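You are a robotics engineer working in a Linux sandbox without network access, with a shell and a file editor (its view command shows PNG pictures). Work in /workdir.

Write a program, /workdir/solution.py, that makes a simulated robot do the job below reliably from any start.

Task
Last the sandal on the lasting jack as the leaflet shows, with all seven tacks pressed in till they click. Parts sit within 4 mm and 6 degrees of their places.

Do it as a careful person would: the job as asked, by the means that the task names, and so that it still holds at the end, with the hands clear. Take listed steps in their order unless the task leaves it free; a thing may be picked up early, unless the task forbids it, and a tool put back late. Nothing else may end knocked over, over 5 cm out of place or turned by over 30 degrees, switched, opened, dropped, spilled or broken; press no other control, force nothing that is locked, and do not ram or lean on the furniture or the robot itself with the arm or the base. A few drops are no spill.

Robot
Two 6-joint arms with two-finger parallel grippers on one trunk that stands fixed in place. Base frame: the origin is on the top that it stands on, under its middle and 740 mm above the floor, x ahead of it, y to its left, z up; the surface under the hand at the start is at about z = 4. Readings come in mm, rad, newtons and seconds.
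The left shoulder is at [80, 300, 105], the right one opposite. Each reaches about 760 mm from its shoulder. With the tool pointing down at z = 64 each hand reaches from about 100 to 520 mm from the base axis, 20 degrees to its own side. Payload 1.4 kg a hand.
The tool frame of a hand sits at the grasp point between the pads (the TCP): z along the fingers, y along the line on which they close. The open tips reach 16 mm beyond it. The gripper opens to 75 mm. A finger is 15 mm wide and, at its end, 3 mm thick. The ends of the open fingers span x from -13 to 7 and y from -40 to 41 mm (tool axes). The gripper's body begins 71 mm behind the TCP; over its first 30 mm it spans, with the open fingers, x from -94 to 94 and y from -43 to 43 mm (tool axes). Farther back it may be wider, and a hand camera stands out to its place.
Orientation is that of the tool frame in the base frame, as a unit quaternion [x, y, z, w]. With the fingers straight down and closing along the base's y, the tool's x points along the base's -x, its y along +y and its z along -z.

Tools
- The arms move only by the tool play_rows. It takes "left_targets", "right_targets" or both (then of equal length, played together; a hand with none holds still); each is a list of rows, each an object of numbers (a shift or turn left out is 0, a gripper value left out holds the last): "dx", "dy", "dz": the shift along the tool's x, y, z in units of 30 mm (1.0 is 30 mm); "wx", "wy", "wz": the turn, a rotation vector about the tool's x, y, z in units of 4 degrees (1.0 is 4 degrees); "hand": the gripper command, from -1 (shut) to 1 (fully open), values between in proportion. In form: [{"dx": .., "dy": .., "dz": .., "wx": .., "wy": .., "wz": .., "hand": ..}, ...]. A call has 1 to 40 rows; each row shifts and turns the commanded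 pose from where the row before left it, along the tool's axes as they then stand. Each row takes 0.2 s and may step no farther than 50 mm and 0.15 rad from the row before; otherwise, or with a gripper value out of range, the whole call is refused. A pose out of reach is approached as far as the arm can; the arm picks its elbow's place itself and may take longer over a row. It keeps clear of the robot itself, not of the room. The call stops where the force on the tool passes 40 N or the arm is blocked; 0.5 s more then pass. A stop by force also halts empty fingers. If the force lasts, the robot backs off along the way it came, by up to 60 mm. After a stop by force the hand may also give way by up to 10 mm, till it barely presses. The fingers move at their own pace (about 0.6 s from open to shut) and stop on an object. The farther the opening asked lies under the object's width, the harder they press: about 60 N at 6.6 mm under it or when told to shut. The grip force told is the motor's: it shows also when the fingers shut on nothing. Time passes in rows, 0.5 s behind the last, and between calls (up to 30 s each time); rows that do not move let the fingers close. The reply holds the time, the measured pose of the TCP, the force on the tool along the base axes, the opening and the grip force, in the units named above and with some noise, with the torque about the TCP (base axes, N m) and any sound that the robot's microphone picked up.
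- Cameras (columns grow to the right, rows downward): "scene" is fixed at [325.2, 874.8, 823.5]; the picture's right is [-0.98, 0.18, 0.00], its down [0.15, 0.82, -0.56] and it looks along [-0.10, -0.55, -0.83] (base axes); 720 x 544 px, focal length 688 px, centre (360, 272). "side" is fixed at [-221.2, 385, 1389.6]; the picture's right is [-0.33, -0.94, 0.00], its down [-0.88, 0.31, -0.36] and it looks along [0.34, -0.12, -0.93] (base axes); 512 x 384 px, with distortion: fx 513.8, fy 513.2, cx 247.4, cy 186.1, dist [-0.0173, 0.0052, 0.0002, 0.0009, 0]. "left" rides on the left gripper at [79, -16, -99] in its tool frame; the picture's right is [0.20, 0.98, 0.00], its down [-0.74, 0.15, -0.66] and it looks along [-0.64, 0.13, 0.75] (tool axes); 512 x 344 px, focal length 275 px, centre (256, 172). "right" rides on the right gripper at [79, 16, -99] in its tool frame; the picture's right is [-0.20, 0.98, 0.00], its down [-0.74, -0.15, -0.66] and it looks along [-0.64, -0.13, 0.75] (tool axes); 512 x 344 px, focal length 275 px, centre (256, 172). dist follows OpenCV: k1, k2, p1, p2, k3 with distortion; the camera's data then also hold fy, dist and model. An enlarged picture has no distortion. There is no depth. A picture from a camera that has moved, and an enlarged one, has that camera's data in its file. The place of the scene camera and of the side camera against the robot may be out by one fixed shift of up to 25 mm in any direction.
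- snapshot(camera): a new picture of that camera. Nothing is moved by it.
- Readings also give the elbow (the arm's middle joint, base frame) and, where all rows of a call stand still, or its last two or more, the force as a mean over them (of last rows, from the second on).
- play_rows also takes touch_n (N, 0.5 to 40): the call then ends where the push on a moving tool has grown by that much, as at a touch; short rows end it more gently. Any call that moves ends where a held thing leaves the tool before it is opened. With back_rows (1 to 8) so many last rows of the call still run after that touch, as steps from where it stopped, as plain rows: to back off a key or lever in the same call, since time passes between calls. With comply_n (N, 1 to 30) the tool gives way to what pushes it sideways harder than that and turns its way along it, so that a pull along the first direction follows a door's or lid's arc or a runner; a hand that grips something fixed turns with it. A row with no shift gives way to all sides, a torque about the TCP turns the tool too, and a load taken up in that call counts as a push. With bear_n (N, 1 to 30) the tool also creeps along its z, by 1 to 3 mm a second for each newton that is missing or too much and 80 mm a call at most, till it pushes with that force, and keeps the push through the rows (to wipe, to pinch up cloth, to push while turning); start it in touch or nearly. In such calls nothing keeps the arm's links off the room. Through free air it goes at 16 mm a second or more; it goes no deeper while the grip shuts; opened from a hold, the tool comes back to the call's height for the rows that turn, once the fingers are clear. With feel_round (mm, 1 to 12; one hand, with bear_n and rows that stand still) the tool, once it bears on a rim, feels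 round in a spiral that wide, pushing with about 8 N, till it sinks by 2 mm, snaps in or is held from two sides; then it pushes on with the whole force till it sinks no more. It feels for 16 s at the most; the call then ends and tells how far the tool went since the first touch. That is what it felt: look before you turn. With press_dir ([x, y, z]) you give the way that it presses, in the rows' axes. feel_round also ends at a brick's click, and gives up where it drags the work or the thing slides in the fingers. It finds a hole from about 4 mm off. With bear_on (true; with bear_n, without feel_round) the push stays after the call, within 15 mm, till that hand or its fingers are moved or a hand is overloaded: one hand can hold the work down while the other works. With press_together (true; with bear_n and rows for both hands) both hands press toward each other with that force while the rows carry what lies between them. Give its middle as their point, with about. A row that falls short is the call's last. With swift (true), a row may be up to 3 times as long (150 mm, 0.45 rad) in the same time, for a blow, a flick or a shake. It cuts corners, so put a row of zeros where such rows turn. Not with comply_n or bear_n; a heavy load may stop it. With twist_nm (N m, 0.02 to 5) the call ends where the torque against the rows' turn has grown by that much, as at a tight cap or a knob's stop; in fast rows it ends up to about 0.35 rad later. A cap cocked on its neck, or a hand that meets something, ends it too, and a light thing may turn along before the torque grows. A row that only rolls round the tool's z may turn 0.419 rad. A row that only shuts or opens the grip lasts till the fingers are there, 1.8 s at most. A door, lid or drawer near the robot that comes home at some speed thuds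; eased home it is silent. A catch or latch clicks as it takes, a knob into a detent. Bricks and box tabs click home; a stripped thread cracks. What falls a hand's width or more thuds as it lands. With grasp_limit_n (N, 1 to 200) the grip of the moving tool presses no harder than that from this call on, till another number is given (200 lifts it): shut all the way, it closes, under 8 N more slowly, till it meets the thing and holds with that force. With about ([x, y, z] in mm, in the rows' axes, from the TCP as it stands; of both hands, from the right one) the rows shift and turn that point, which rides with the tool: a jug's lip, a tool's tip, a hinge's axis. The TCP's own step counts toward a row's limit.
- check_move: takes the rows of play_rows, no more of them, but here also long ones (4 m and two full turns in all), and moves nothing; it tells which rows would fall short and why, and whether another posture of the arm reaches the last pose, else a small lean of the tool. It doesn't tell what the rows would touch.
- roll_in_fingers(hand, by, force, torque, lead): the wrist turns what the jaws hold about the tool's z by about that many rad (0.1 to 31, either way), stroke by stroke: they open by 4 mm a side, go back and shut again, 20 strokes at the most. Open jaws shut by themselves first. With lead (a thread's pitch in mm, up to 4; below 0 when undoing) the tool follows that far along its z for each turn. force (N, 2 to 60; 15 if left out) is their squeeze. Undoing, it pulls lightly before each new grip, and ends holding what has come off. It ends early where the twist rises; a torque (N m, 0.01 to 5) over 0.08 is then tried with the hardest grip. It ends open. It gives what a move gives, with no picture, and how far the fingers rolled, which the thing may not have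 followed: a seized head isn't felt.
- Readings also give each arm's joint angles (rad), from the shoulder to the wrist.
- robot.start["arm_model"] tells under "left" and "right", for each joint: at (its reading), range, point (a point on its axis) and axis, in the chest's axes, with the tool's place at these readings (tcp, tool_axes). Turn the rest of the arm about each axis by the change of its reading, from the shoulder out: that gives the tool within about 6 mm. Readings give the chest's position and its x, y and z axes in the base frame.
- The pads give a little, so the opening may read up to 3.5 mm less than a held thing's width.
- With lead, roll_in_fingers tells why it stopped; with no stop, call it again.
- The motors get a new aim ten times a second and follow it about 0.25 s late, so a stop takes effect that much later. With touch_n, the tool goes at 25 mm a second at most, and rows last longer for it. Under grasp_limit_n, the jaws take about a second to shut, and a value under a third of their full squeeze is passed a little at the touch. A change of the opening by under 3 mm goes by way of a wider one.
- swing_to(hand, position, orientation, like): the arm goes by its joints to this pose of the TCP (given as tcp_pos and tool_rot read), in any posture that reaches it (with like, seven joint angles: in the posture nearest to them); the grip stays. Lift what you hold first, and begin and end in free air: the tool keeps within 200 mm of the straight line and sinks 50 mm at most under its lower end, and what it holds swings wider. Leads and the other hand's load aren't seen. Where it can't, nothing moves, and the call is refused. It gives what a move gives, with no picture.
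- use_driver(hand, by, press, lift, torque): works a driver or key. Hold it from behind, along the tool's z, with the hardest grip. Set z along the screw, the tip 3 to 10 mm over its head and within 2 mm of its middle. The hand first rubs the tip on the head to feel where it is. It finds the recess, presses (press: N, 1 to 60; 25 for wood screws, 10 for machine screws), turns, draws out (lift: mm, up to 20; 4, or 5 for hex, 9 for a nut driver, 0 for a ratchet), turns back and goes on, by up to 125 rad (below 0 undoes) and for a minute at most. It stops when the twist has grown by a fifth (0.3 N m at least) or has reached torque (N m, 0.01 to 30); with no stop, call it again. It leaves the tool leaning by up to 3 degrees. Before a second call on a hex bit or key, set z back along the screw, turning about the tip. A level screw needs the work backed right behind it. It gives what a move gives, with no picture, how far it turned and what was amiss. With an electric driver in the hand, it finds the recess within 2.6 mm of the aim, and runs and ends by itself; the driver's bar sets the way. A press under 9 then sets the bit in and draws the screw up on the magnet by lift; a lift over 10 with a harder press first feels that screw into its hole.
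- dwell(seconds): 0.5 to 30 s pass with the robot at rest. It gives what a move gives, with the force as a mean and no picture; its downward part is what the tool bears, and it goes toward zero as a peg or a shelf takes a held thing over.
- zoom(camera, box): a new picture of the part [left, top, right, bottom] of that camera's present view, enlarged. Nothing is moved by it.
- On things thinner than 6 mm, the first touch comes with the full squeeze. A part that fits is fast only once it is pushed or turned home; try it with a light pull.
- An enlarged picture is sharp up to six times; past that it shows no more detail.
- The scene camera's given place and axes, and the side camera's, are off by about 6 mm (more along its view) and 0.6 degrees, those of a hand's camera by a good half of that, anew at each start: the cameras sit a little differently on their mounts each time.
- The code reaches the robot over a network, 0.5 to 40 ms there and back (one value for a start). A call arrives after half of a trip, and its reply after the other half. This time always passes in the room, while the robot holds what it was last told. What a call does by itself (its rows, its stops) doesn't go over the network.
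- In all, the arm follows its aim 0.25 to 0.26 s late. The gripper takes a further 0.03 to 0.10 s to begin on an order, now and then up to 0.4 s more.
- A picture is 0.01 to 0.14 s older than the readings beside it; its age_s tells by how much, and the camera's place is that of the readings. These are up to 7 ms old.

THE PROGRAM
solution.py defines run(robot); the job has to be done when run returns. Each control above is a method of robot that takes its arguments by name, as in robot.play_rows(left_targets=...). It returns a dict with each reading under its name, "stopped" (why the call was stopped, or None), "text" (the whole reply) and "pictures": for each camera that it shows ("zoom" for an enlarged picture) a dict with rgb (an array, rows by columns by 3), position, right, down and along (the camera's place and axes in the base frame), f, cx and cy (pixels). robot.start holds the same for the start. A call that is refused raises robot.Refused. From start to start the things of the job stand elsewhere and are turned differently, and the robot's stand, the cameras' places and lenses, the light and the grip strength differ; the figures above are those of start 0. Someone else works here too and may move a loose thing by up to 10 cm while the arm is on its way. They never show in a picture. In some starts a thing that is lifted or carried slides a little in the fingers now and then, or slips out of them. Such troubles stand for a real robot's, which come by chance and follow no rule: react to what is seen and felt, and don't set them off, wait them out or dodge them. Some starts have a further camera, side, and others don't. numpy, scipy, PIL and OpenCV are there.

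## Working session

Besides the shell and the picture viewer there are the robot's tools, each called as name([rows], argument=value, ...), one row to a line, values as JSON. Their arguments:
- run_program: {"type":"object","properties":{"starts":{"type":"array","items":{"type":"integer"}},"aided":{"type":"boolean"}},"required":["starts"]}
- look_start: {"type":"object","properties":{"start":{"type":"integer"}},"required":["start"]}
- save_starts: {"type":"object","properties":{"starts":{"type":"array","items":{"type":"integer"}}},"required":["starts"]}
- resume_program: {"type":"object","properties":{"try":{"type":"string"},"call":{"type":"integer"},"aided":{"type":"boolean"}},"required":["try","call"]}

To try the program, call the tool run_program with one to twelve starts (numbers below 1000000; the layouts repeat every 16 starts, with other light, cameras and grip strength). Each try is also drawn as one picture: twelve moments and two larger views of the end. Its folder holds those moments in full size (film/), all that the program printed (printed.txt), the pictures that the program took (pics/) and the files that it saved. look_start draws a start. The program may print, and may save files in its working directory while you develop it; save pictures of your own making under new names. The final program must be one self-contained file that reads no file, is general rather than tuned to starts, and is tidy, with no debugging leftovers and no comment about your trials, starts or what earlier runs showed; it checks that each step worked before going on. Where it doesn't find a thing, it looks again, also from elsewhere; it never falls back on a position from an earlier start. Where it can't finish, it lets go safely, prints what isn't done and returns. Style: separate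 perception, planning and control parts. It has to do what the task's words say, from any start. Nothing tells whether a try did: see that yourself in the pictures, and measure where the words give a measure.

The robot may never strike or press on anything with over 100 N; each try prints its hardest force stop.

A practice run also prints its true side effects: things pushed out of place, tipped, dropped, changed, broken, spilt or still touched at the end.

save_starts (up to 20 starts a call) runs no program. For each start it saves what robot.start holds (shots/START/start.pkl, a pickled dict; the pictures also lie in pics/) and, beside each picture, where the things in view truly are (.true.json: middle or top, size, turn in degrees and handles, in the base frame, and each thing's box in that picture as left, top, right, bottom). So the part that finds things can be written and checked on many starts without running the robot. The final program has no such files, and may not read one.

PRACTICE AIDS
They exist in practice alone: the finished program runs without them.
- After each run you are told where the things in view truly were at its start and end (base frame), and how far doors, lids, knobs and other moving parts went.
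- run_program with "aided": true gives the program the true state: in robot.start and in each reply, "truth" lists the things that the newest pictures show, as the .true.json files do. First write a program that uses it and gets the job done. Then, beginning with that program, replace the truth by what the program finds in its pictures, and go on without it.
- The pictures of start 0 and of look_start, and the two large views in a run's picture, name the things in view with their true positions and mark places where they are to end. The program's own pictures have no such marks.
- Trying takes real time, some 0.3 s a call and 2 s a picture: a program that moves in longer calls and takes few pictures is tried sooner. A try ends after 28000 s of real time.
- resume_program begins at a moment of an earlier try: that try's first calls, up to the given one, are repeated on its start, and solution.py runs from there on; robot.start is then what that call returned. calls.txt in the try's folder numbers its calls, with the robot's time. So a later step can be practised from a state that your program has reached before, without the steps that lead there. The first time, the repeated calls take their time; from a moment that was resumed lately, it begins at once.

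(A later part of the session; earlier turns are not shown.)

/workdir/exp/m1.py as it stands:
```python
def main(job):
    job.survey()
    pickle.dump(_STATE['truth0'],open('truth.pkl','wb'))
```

```bash
cd /workdir && wc -l src/*.py *.py exp/m1.py && cat build.py devwrap.py
```

```text
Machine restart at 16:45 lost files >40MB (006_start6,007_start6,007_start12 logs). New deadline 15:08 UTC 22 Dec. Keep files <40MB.
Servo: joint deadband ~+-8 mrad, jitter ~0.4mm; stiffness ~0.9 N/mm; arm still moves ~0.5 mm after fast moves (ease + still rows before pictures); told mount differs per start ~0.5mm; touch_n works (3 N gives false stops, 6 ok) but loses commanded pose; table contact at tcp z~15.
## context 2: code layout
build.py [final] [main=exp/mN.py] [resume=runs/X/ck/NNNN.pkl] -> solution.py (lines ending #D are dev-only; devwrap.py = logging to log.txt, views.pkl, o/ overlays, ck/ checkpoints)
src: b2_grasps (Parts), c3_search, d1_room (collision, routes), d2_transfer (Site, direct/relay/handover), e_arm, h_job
   187 src/a_geom.py
    96 src/b0_mesh.py
   134 src/b1_parts.py
   123 src/b2_grasps.py
   277 src/c1_calib.py
   162 src/c2_fit.py
    61 src/c3_search.py
   170 src/d1_room.py
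   400 src/d2_transfer.py
   186 src/e_arm.py
    50 src/h_job.py
     9 build.py
   101 dev.py
    63 devwrap.py
    35 fitk.py
    27 fitk2.py
    23 m_bench.py
    28 m_fing.py
    16 m_heel.py
    30 m_ins.py
    14 m_jack.py
    40 m_last.py
    14 m_last2.py
    33 m_strap.py
    15 m_strap2.py
    13 mont.py
    83 sfm.py
  1914 solution.py
    26 t_cal.py
    15 truth.py
     3 exp/m1.py
  4348 total
"""python build.py [final] [main=file] [resume=path]"""
import sys,glob,re
A=dict(a.split('=') if '=' in a else (a,1) for a in sys.argv[1:])
src=''.join(open(f).read() for f in sorted(glob.glob('/workdir/src/*.py')))
if 'final' in A:
    src=''.join(l for l in src.splitlines(True) if not l.rstrip().endswith('#D'))
else:
    src+=open('/workdir/devwrap.py').read()+'\nRESUME=%r\n'%A.get('resume')+(open(A['main']).read() if 'main' in A else 'def main(job): job.do()\n')
compile(src,'solution.py','exec'); open('/workdir/solution.py','w').write(src); print(len(src.splitlines()),'lines')

# ---------------- development wrapper ----------------
import pickle, time, os, sys, json, traceback
np.set_printoptions(suppress=True, precision=2, linewidth=200)
_LOG = open('log.txt', 'w'); _T0 = time.time(); _STATE = dict(calls=0, sim=0.0, views=[], n=0)
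def say(*a):
    print('%4d %4.0fs cpu%3.0f|' % (_STATE['calls'], _STATE['sim'], time.process_time()), *a, file=_LOG, flush=True)
class _Proxy:
    def __init__(s, robot): s.r = robot; s.start = robot.start; s.Refused = robot.Refused
    def __getattr__(s, name):
        def call(**kw):
            _STATE['calls'] += 1
            r = getattr(s.r, name)(**kw); _STATE['sim'] = r.get('time', _STATE['sim']); _STATE['reply'] = r
            if r.get('truth'): _STATE['truth'] = r['truth']
            odd = [l for l in r['text'].split('\n') if not l.startswith(('time', 'left', 'right', 'chest'))] if name == 'play_rows' else []
            if odd: say('TEXT', odd)
            return r
        return call
def keep_view(arm, v):
    v.call = _STATE['calls']; v.truth = _STATE.get('truth')
    rec = dict(call=v.call, arm=arm.name, f=v.f, centre=v.centre, told=v.told, heading=v.heading, opening=v.opening, stand=v.stand, truth=v.truth,
               load=(arm.held.part.name, arm.in_hand) if arm.held else None, png=cv2.imencode('.jpg', v.rgb, [1, 97, cv2.IMWRITE_JPEG_SAMPLING_FACTOR, 0x111111])[1].tobytes())
    with open('views.pkl', 'ab') as f: pickle.dump(rec, f)
def draw(tag, v, items):
    im = (255 * (v.rgb / 255.) ** 0.8).astype(np.uint8); cols = [(255, 0, 255), (0, 255, 255), (255, 255, 0), (255, 128, 0)]
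    for k, (m, T) in enumerate(items):
        for p in np.round(Outline(m, T, v, spacing=4).pixels).astype(int): im[p[1], p[0]] = cols[k % 4]
    os.makedirs('o', exist_ok=True); _STATE['n'] += 1
    cv2.imwrite('o/%04d_%s.jpg' % (v.call, tag.replace(' ', '_')), im[..., ::-1], [1, 92])
def dpose(A, B):
    D = inv(A) @ B
    return '%s %s' % (np.round(D[:3, 3], 1), np.round(rotvec(D) / DEG, 1))
def checkpoint(job, tag):
    S = dict(tag=tag, calls=_STATE['calls'], jack=job.scene.jack, model=job.robot.start['arm_model'], chest=job.robot.start['chest position'],
             things=[(t.part.name, {k: v for k, v in vars(t).items() if k != 'part'}) for t in job.scene.things],
             job={k: v for k, v in vars(job).items() if k not in ('robot', 'arms', 'scene', 'views')}, arms=[])
    for a in job.arms:
        d = {k: v for k, v in vars(a).items() if k not in ('robot', 'kin', 'calibration', 'held', 'lens')}
        d.update(values=a.calibration.values, told_mount=a.calibration.told_mount, held=job.scene.things.index(a.held) if a.held else None,
                 lens={k: v for k, v in a.lens.items() if k != 'rgb'})
        S['arms'].append(d)
    os.makedirs('ck', exist_ok=True); pickle.dump(S, open('ck/%04d.pkl' % _STATE['calls'], 'wb')); say('CHECKPOINT', tag)
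def restore(robot, S):
    robot.start = dict(robot.start, arm_model=S['model'], pictures={a['name']: dict(a['lens'], rgb=np.zeros((344, 512, 3), np.uint8)) for a in S['arms']})
    robot.start['chest position'] = S['chest']
    for a in S['arms']:
        robot.start.update({a['name'] + '_tcp_pos': a['reading'][:3, 3], a['name'] + '_tool_rot': Rotation.from_matrix(a['reading'][:3, :3]).as_quat(), a['name'] + '_opening': a['opening'], a['name'] + '_ft_force': a['force']})
    job = Job(robot); job.scene.jack = S['jack']; vars(job).update(S['job'])
    for name, d in S['things']:
        t = Thing(next(p for p in PARTS if p.name == name), d['pose']); vars(t).update(d); job.scene.things.append(t)
    for a, d in zip(job.arms, S['arms']):
        d = dict(d); a.calibration.values = d.pop('values'); a.calibration.told_mount = d.pop('told_mount'); h = d.pop('held'); d.pop('lens')
        vars(a).update(d); a.held = None if h is None else job.scene.things[h]
    _STATE['calls'] = S['calls']
    return job
def run(robot):
    robot = _Proxy(robot); _STATE['truth'] = _STATE['truth0'] = robot.start.get('truth')
    job = restore(robot, pickle.load(open(RESUME, 'rb'))) if RESUME else Job(robot)
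    try:
        main(job)
    except BaseException:
        say(traceback.format_exc()); print(traceback.format_exc()[-600:])
    checkpoint(job, 'end'); say('real', time.time() - _T0)
```

```bash
cd /workdir && cat src/a_geom.py src/b0_mesh.py src/b1_parts.py
```

```text
import collections
import functools
import itertools
import math

import cv2
import numpy as np
from scipy import ndimage
from scipy.optimize import least_squares
from scipy.sparse.csgraph import dijkstra
from scipy.spatial import ConvexHull, cKDTree
from scipy.spatial.transform import Rotation

# ======================================================================
# Geometry: poses are 4x4 matrices, lengths are mm
# ======================================================================

X, Y, Z = np.eye(3)
DEG = math.pi / 180


def unit(v):
    v = np.asarray(v, float)
    return v / np.maximum(np.linalg.norm(v, axis=-1, keepdims=True), 1e-12)


def rot(vector):
    return cv2.Rodrigues(np.asarray(vector, float).reshape(3, 1))[0]


def rotvec(matrix):
    return Rotation.from_matrix(matrix[..., :3, :3]).as_rotvec()


def pose(position=(0, 0, 0), rotation=None):
    T = np.eye(4)
    T[:3, 3] = position
    if rotation is not None:
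        T[:3, :3] = rotation
    return T


def twist(v):
    """The pose given by a shift v[:3] and a rotation vector v[3:]."""
    return pose(v[:3], rot(v[3:6]))


def inv(T):
    return pose(-T[:3, :3].T @ T[:3, 3], T[:3, :3].T)


def apply(T, points):
    return np.asarray(points, float) @ T[:3, :3].T + T[:3, 3]


def carried(poses, points):
    """The same points in each of many poses: (..., number of points, 3)."""
    return points @ np.swapaxes(poses[..., :3, :3], -1, -2) + poses[..., None, :3, 3]


def shifted(T, by):
    """The pose moved by one shift, or by each of many."""
    by = np.asarray(by, float)
    out = np.broadcast_to(T, np.broadcast_shapes(T.shape[:-2], by.shape[:-1]) + (4, 4)).copy()
    out[..., :3, 3] += by
    return out


def turned_about(T, point, vector):
    R = rot(vector)
    return pose(point - R @ point, R) @ T


def frame_zy(position, z, y):
    """The pose with this z axis whose y axis is nearest to y."""
    z = unit(z)
    x = unit(np.cross(y, z))
    return pose(position, np.column_stack([x, np.cross(z, x), z]))


def gap(A, B):
    """Distance (mm) and angle (rad) between two poses."""
    cosine = (np.trace(A[:3, :3].T @ B[:3, :3]) - 1) / 2
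    return np.linalg.norm(A[:3, 3] - B[:3, 3]), math.acos(min(1.0, max(-1.0, cosine)))


def blend(A, B, share):
    turn = rotvec(B[:3, :3] @ A[:3, :3].T)
    return pose(A[:3, 3] + share * (B[:3, 3] - A[:3, 3]), rot(share * turn) @ A[:3, :3])


def compass(count):
    angles = np.arange(count) * 2 * math.pi / count
    return np.c_[np.cos(angles), np.sin(angles), np.zeros(count)]


def axis_rotations(axis, angles):
    """Rotation matrices about one axis for an array of angles."""
    K = np.cross(np.eye(3), axis)
    s, c = np.sin(angles)[..., None, None], np.cos(angles)[..., None, None]
    return np.eye(3) + s * K + (1 - c) * (K @ K)


class Kinematics:
    """One arm's joints, from the model that the robot tells at the start."""

    JOINTS = [0, 1, 3, 4, 5, 6]

    def __init__(self, model, chest):
        self.at = np.array(model["at"])[self.JOINTS]
        self.low, self.high = np.array(model["range"])[self.JOINTS].T
        self.points = np.array(model["point"])[self.JOINTS] + chest
        self.axes = unit(np.array(model["axis"])[self.JOINTS])
        axes = Rotation.from_matrix(np.array(model["tool_axes"]).T).as_matrix()
        self.tool = pose(np.array(model["tcp"]) + chest, axes)
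        p, a = self.points, self.axes
        self.base = p[0]
        wrist = p[5] + a[5] * np.dot(p[4] - p[5], a[5])
        self.wrist_in_tool = apply(inv(self.tool), wrist)
        self.ahead = unit(np.cross(a[1], Z))
        flat = [np.array([np.dot(v - p[0], self.ahead), v[2]]) for v in (p[1], p[2], p[3], wrist)]
        self.shoulder = flat[0]
        links = np.diff(flat, axis=0)
        self.lengths = np.linalg.norm(links, axis=1)
        self.slopes = np.arctan2(links[:, 0], links[:, 1])
        # Keep away from a straight elbow and from the wrist's two singular postures.
        self.low[2] = max(self.low[2], self.at[2] - self.slopes[1] + self.slopes[0] + 0.3)
        self.low[4], self.high[4] = self.low[4] + 0.15, self.high[4] - 0.15

    def frames(self, q):
        """How each link has moved from the model's posture: (..., 6, 4, 4)."""
        q = np.asarray(q, float)
        out = np.zeros(q.shape[:-1] + (6, 4, 4))
        T = np.eye(4)
        for j in range(6):
            step = np.zeros(q.shape[:-1] + (4, 4))
            R = axis_rotations(self.axes[j], q[..., j] - self.at[j])
            step[..., :3, :3], step[..., 3, 3] = R, 1
            step[..., :3, 3] = self.points[j] - R @ self.points[j]
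            T = T @ step
            out[..., j, :, :] = T
        return out

    def forward(self, q):
        return self.frames(q)[..., 5, :, :] @ self.tool

    def joint_lines(self, q):
        """A point on each joint's axis, the axes, and the tool's pose."""
        F = self.frames(q)
        points = np.einsum("...jab,jb->...ja", F[..., :3, :3], self.points) + F[..., :3, 3]
        axes = np.einsum("...jab,jb->...ja", F[..., :3, :3], self.axes)
        return points, axes, F[..., 5, :, :] @ self.tool

    def jacobian(self, q):
        points, axes, T = self.joint_lines(q)
        return np.vstack([np.cross(axes, T[:3, 3] - points).T, axes.T])

    def inverse(self, T):
        """Elbow-up joint angles for tool poses (..., 4, 4); NaN where out of reach."""
        R = T[..., :3, :3]
        wrist = R @ self.wrist_in_tool + T[..., :3, 3]
        flat = wrist - self.base
        yaw = np.arctan2(flat @ np.cross(Z, self.ahead), flat @ self.ahead)
        basis = np.column_stack([self.ahead, np.cross(Z, self.ahead), Z])
        rest = np.swapaxes(axis_rotations(Z, yaw), -1, -2) @ R @ self.tool[:3, :3].T
        along = rest @ self.tool[:3, 2] @ basis
        own = self.tool[:3, 2] @ basis
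        side = np.arcsin(np.clip(along[..., 1], -1, 1)) - math.asin(own[1])
        pitch = np.arctan2(-along[..., 0], -along[..., 2]) - math.atan2(-own[0], -own[2])
        swing = side * np.sign(np.cross(self.axes[4], self.tool[:3, 2]) @ basis[:, 1])
        done = axis_rotations(self.axes[1], pitch) @ axis_rotations(self.axes[4], swing)
        spin = np.swapaxes(done, -1, -2) @ rest @ self.tool[:3, 0]
        roll = np.arctan2(spin @ np.cross(self.axes[5], self.tool[:3, 0]), spin @ self.tool[:3, 0])
        upper, fore, hand = self.lengths
        r = np.hypot(flat[..., 0], flat[..., 1]) - hand * np.sin(self.slopes[2] + pitch) - self.shoulder[0]
        z = wrist[..., 2] - hand * np.cos(self.slopes[2] + pitch) - self.shoulder[1]
        with np.errstate(invalid="ignore"):
            bend = np.arccos((r * r + z * z - upper ** 2 - fore ** 2) / (2 * upper * fore))
        lift = np.arctan2(r, z) - np.arctan2(fore * np.sin(bend), upper + fore * np.cos(bend))
        d2, d3 = lift - self.slopes[0], bend - (self.slopes[1] - self.slopes[0])
        d4 = (pitch - d2 - d3 + self.at[3] + math.pi) % (2 * math.pi) - math.pi - self.at[3]
        return self.at + np.stack([yaw * self.axes[0][2], d2, d3, d4, swing, roll], -1)

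    def margin(self, q):
        """How far (rad) the nearest joint is from its end; negative beyond it or out of reach."""
        room = np.minimum(q - self.low, self.high - q).min(-1)
        return np.where(np.isnan(room), -9.0, room)


class Mesh:
    """A triangle mesh with lines drawn on it (rims of holes, labels)."""

    def __init__(self, points, faces=(), lines=(), line_normals=(), smooth=False):
        self.points = np.asarray(points, float).reshape(-1, 3)
        self.faces = np.asarray(faces, int).reshape(-1, 3)
        self.lines = np.asarray(lines, int).reshape(-1, 2)
        self.line_normals = np.asarray(line_normals, float).reshape(-1, 3)
        self.smooth = np.broadcast_to(smooth, len(self.faces))
        self._edges = None

    def __add__(self, other):
        n = len(self.points)
        return Mesh(np.r_[self.points, other.points], np.r_[self.faces, other.faces + n],
                    np.r_[self.lines, other.lines + n], np.r_[self.line_normals, other.line_normals],
                    np.r_[self.smooth, other.smooth])

    def moved(self, T):
        faces = self.faces if np.linalg.det(T[:3, :3]) > 0 else self.faces[:, ::-1]
        return Mesh(apply(T, self.points), faces, self.lines, self.line_normals @ T[:3, :3].T, self.smooth)

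    @property
    def normals(self):
        a, b, c = self.points[self.faces].transpose(1, 0, 2)
        return unit(np.cross(b - a, c - a))

    @property
    def edges(self):
        """Each edge's two ends, the normals on both of its sides, and whether it is a visible crease."""
        if self._edges is None:
            ends = self.faces[:, [0, 1, 1, 2, 2, 0]].reshape(-1, 2)
            order = np.argsort(ends.min(1) * len(self.points) + ends.max(1), kind="stable").reshape(-1, 2)
            sides = self.normals[order // 3]
            cosine = (sides[:, 0] * sides[:, 1]).sum(1)
            crease = (cosine < math.cos(50 * DEG)) & ~self.smooth[order // 3].all(1)
            keep = cosine < 0.99999
            self._edges = (np.r_[ends[order[:, 0]][keep], self.lines],
                           np.r_[sides[keep], np.repeat(self.line_normals[:, None], 2, 1)],
                           np.r_[crease[keep], np.ones(len(self.lines), bool)])
        return self._edges

    def surface(self, spacing):
        """Points spread over the surface, no farther apart than about this."""
        out = []
        for a, b, c in self.points[self.faces]:
            n = int(max(np.linalg.norm(b - a), np.linalg.norm(c - b), np.linalg.norm(a - c)) * 2 / spacing) + 1
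            i, j = np.triu_indices(n + 1)
            out.append(a + np.outer(i / n, b - a) + np.outer(1 - j / n, c - a))
        out = np.concatenate(out)
        return out[np.unique(np.round(out / spacing), axis=0, return_index=True)[1]]


def loft(rings, smooth=False):
    """A closed body through rings of equally many points, each in full sight of its first point."""
    rings = np.asarray(rings, float)
    index = np.arange(rings.shape[0] * rings.shape[1]).reshape(rings.shape[:2])
    a, b = index[:-1], np.roll(index, -1, 1)[:-1]
    c, d = index[1:], np.roll(index, -1, 1)[1:]
    walls = np.r_[np.stack([a, b, d], -1).reshape(-1, 3), np.stack([a, d, c], -1).reshape(-1, 3)]
    caps = [(r[0], r[k], r[k + 1]) for r in (np.roll(index[0, ::-1], 1), index[-1]) for k in range(1, len(r) - 1)]
    faces, points = np.r_[walls, caps], rings.reshape(-1, 3)
    if np.linalg.det(points[faces]).sum() < 0:
        faces = faces[:, ::-1]
    return Mesh(points, faces, smooth=(np.arange(len(faces)) < len(walls)) & smooth)


def box(xs, ys, zs):
    return loft([[(xs[i], ys[j], z) for i, j in ((0, 0), (1, 0), (1, 1), (0, 1))] for z in zs])


def circle(x, y, z, radius, sides=16):
    angle = (np.arange(sides) + 0.5) * 2 * math.pi / sides
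    return np.c_[x + radius * np.cos(angle), y + radius * np.sin(angle), np.full(sides, z)]


def turned(x, y, profile, sides=16):
    """A round body about a vertical axis; the profile lists (z, radius)."""
    return loft([circle(x, y, z, radius, sides) for z, radius in profile], smooth=True)


def drawn(points, normal=Z):
    index = np.arange(len(points))
    return Mesh(points, lines=np.c_[index, np.roll(index, -1)], line_normals=[normal] * len(points))


def joined(meshes):
    return functools.reduce(Mesh.__add__, meshes)


def offset_line(line, by):
    """A polyline in the plane, moved to its left."""
    left = unit(np.diff(line, axis=0)) @ np.array([[0, 1], [-1, 0]])
    before, after = np.r_[left[:1], left], np.r_[left, left[-1:]]
    return line + by * (before + after) / (1 + (before * after).sum(1, keepdims=True))


# ======================================================================
# What the parts, the bench and the hands look like
#
# The last's frame has its origin at the heel end of the sole, x toward the toe and z out of the sole.
# The parts that go on it share these axes; the bench is given in the jack's frame.
# ======================================================================

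LAST_SECTIONS = np.array([      # x, depth, half widths at the shares of the depth in LAST_LEVELS
    [0.6, 53.0, 7.1, 6.8, 6.3, 5.3, 4.6, 4.2, 3.8], [9.2, 66.8, 18.3, 17.7, 16.4, 13.6, 11.6, 10.5, 9.8],
    [22, 73.8, 23.9, 23.4, 21.8, 17.6, 14.6, 12.6, 11.3], [46, 73.8, 25.5, 25.4, 23.9, 18.9, 15.1, 12.6, 11.4],
    [85, 73.8, 25.8, 25.7, 24.2, 19.5, 15.3, 12.6, 11.4], [101, 65.2, 27.2, 27.1, 25.4, 21.1, 16.5, 13.0, 11.4],
    [116, 53.0, 31.1, 31.0, 29.5, 24.9, 19.1, 14.3, 11.9], [131, 43.0, 35.4, 35.3, 34.2, 28.7, 22.0, 15.3, 12.3],
    [146, 36.1, 37.6, 37.5, 36.5, 30.6, 22.9, 15.2, 11.7], [161, 31.1, 38.0, 37.9, 36.9, 30.8, 22.3, 15.0, 10.3],
    [181, 26.0, 36.6, 36.5, 35.1, 29.5, 20.7, 14.8, 7.4], [201, 21.5, 32.5, 32.4, 30.1, 25.7, 19.0, 14.4, 4.0],
    [213.4, 18.2, 27.6, 27.5, 25.3, 22.2, 17.8, 13.7, 1.8], [221, 14.2, 23.0, 22.9, 21.0, 19.0, 15.9, 12.2, 0.6],
    [225.8, 12.1, 17.2, 17.1, 15.7, 14.3, 12.3, 9.4, 0.2]])
LAST_LEVELS = np.array([0, 0.2, 0.45, 0.68, 0.85, 0.96, 1])
INSOLE_OUTLINE = [(0, 5.1), (3, 11.4), (10.8, 19.4), (21.4, 23.7), (46, 25.8), (86, 26.1), (101, 27.6), (116, 31.5),
                  (131, 35.9), (146, 38.0), (161, 38.3), (181, 36.9), (201, 32.9), (214.3, 27.4), (222, 22.2), (226, 16.3)]
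HOLES = {"vamp strap": [(140, -27), (140, 27)], "toe band": [(185, -24), (185, 24)],
         "heel piece": [(34, -16), (34, 16), (210, 0)]}
PINS = (64, 108)
INSOLE, SHEET, SHANK = 2.4, 1.8, 1.5        # thicknesses
TAB_TOP = INSOLE + SHEET
LAST_ON_JACK = pose([-50.3, 0, 134])
LAST_WEIGHT, LAST_BALANCE = 3.0, (97, 0, -25)       # N, and where it acts
LAST_ON_STAND = pose([-206.1, 145.3, 88])
MIRROR = np.diag([1.0, -1, 1, 1])


def hole_rims(places, z, radius, normal=Z):
    return joined([drawn(circle(x, y, z + 0.05 * normal[2], radius, 12), normal) for x, y in places])


def last_shape():
    halves = [np.c_[np.full(7, row[0]), row[2:], -row[1] * LAST_LEVELS] for row in LAST_SECTIONS]
    body = loft([np.r_[half, half[::-1] * [1, -1, 1]] for half in halves])
    pins = [turned(x, 0, [(0, 1.65), (5.4, 1.65), (8.8, 0.5)], 8) for x in PINS]
    return joined([body, hole_rims(sum(HOLES.values(), []), 0, 1.6), hole_rims([(30.8, 0), (69.8, 0)], -73.8, 6.3, -Z)] + pins)


def insole_shape():
    holes = sum(HOLES.values(), []) + [(x, 0) for x in PINS]
    sheet = loft([[(x, w, 0), (x, -w, 0), (x, -w, -INSOLE), (x, w, -INSOLE)] for x, w in INSOLE_OUTLINE])
    return sheet + hole_rims(holes, 0, 2.1) + hole_rims(holes, -INSOLE, 2.1, -Z)


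def shank_shape():
    holes = [(-22, 0), (22, 0)]
    return joined([box([-32, 32], [-8, 8], [-SHANK, 0]), box([-13.8, 13.8], [-1.6, 1.6], [0, 0.7]),
                   hole_rims(holes, 0, 2.55), hole_rims(holes, -SHANK, 2.55, -Z)])


def strap_rims(half_width, heel_side, toe_side):
    """The outer lines of a strap's two rims, from one tab's end round to the other's."""
    halves = [np.c_[np.full(len(side), x), side] for x, side in ((-half_width, heel_side), (half_width, toe_side))]
    return np.array([np.r_[half, half[::-1] * [1, -1, 1]] for half in halves])


def strap_shape(rims, hole):
    inner = [np.c_[rim[:, 0], offset_line(rim[:, 1:], -SHEET)] for rim in rims]
    holes = [(0, -hole), (0, hole)]
    band = loft(np.stack([rims[0], rims[1], inner[1], inner[0]], 1))
    return band + hole_rims(holes, 0, 2.55) + hole_rims(holes, -SHEET, 2.55, -Z)


VAMP_RIMS = strap_rims(
    12, [(18, 0), (42.4, 0), (42.4, -12.8), (39.7, -26.9), (30.3, -41.8), (22.6, -48.3), (12.3, -53.9)],
    [(18, 0), (42.4, 0), (42.4, -10.4), (39.7, -21.8), (30.2, -33.6), (22.5, -38.6), (12.3, -42.9)])
BAND_RIMS = strap_rims(
    11, [(15.1, 0), (41.8, 0), (41.5, -10.4), (39.0, -19.0), (29.6, -28.9), (22.6, -32.9), (12.2, -36.3)],
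    [(15.1, 0), (38.0, 0), (37.6, -9.8), (35.4, -17.0), (26.8, -25.4), (20.6, -28.3), (12.4, -31.0)])


def heel_shape():
    halves = ([(14, 29.3), (-12.6, 28.2), (-26.4, 22.2), (-34.7, 13.8), (-38, 5.6)],
              [(14, 7.7), (-9, 7.7), (-14.8, 5.7), (-17.7, 3.9), (-18.6, 1.6)])
    outer, inner = [np.r_[half, np.array(half)[::-1] * [1, -1]] for half in halves]
    wall = offset_line(outer, 2.0)
    corners = [(wall, -SHEET), (wall, -28.7), (outer, -28.7), (outer, 0), (inner, 0), (inner, -SHEET)]
    holes = [(0, -16), (0, 16)]
    body = loft(np.stack([np.c_[line, np.full(len(line), z)] for line, z in corners], 1))
    return body + hole_rims(holes, 0, 2.45) + hole_rims(holes, -SHEET, 2.45, -Z)


def tack_shape():
    head = turned(0, 0, [(0, 5.0), (0.9, 5.9), (2.5, 5.95), (7, 5.3), (11.5, 5.75), (13.4, 5.95), (14, 5.5)])
    return head + turned(0, 0, [(-12, 0.15), (-8.6, 0.9), (0, 0.9)], 8)


def posts(x, y, z):
    """The two posts and the toe rest that carry the last, standing on the level z."""
    pair = [turned(x + dx, y, [(z, 4.6), (z + top - 2.6, 4.6), (z + top, 3)], 12) for dx, top in ((-19.5, 36), (19.5, 21.8))]
    return joined(pair + [box([x + 60.8, x + 71], [y - 10.7, y + 10.7], [z, z + 26.4])])


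JACK = joined([box([-64.3, 64.3], [-49.8, 39.1], [0, 8.2]), box([-36.3, 72.2], [-13.6, 13.6], [52.4, 60.2]),
               turned(0, 0, [(8.2, 27), (16, 17.3), (52.4, 14.2)]), posts(0, 0, 60.2),
               drawn([(-45, -47.7, 8.5), (45.5, -47.7, 8.5), (45.5, -31.1, 8.5), (-45, -31.1, 8.5)])])
STAND = box([-204, -80], [115, 175], [0, 14]) + posts(-155.8, 145.3, 14)
RACKS = [([-196, -130], [-65, 65], [0, 18]),                                            # tack block
         ([91, 99], [205, 234], [0, 14]), ([99, 145], [215, 224], [0, 14]), ([145, 153], [205, 234], [0, 14]),
         ([234, 270.5], [-34, 34], [0, 36]), ([300.5, 333], [-34, 34], [0, 28]),         # strap racks
         ([81, 90], [108, 168], [0, 14]), ([90, 270], [130, 146], [0, 14])]              # insole rack
NEIGHBOURS = [([380, 800], [-85, 460], [40, 70]), ([430, 800], [280, 300], [0, 300]),    # the next job's kit, the wall
              ([-700, 700], [470, 480], [0, 600])]
LEAFLET = pose([0, 275, 0], rot(X * -30.8 * DEG)), ([-154, 267], [0, 200], [-20, 312])
BENCH_TOP = [-333, 378], [-290, 420]

FINGER_SECTIONS = np.array([    # z, the rear and front x, the inner y, the outer y at the rear and at the front
    [14.1, -1.9, 5.0, 0, 0.5, 0.5], [12.65, -5.6, 6.8, 0, 1.1, 2.3], [5.05, -12.2, 7.2, 0, 2.0, 3.4],
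    [-2.0, -17.9, 7.3, 0, 3.6, 4.55], [-12.45, -25.9, 7.5, 0, 5.7, 6.15], [-22, -34.0, 7.7, 0.5, 9.3, 9.6],
    [-37, -46.8, 8.0, 1.3, 16.2, 15.5], [-47, -59.3, 8.0, 2.0, 20.6, 19.7], [-54, -84, 8.0, 2.5, 24.0, 23.7],
    [-63, -86, 8.0, 2.5, 27.0, 27.0], [-76, -86, 8.0, 2.5, 28.0, 28.0]])
FINGER_CORNERS = np.array([(x, y, z) for z, rear, front, inner, _, outer in FINGER_SECTIONS
                           for x in (rear, front) for y in (inner, outer)])
FINGERTIP, OPEN = 14.1, 75.0


@functools.lru_cache(64)
def fingers(opening, swell=0.0):
    """Both fingers in the tool frame, if wanted a little larger than life."""
    one = loft([[(rear - swell, inner, z + swell), (front + swell, inner, z + swell),
                 (front + swell, at_front + swell, z + swell), (rear - swell, at_rear + swell, z + swell)]
                for z, rear, front, inner, at_rear, at_front in FINGER_SECTIONS]).moved(pose(Y * opening / 2))
    return one + one.moved(MIRROR)


@functools.lru_cache(64)
def hand_shape(opening):
    """What of the hand hides things from its own camera."""
    return fingers(opening, 0.6) + box([-94, 12], [-50, 50], [-100, -60])
```

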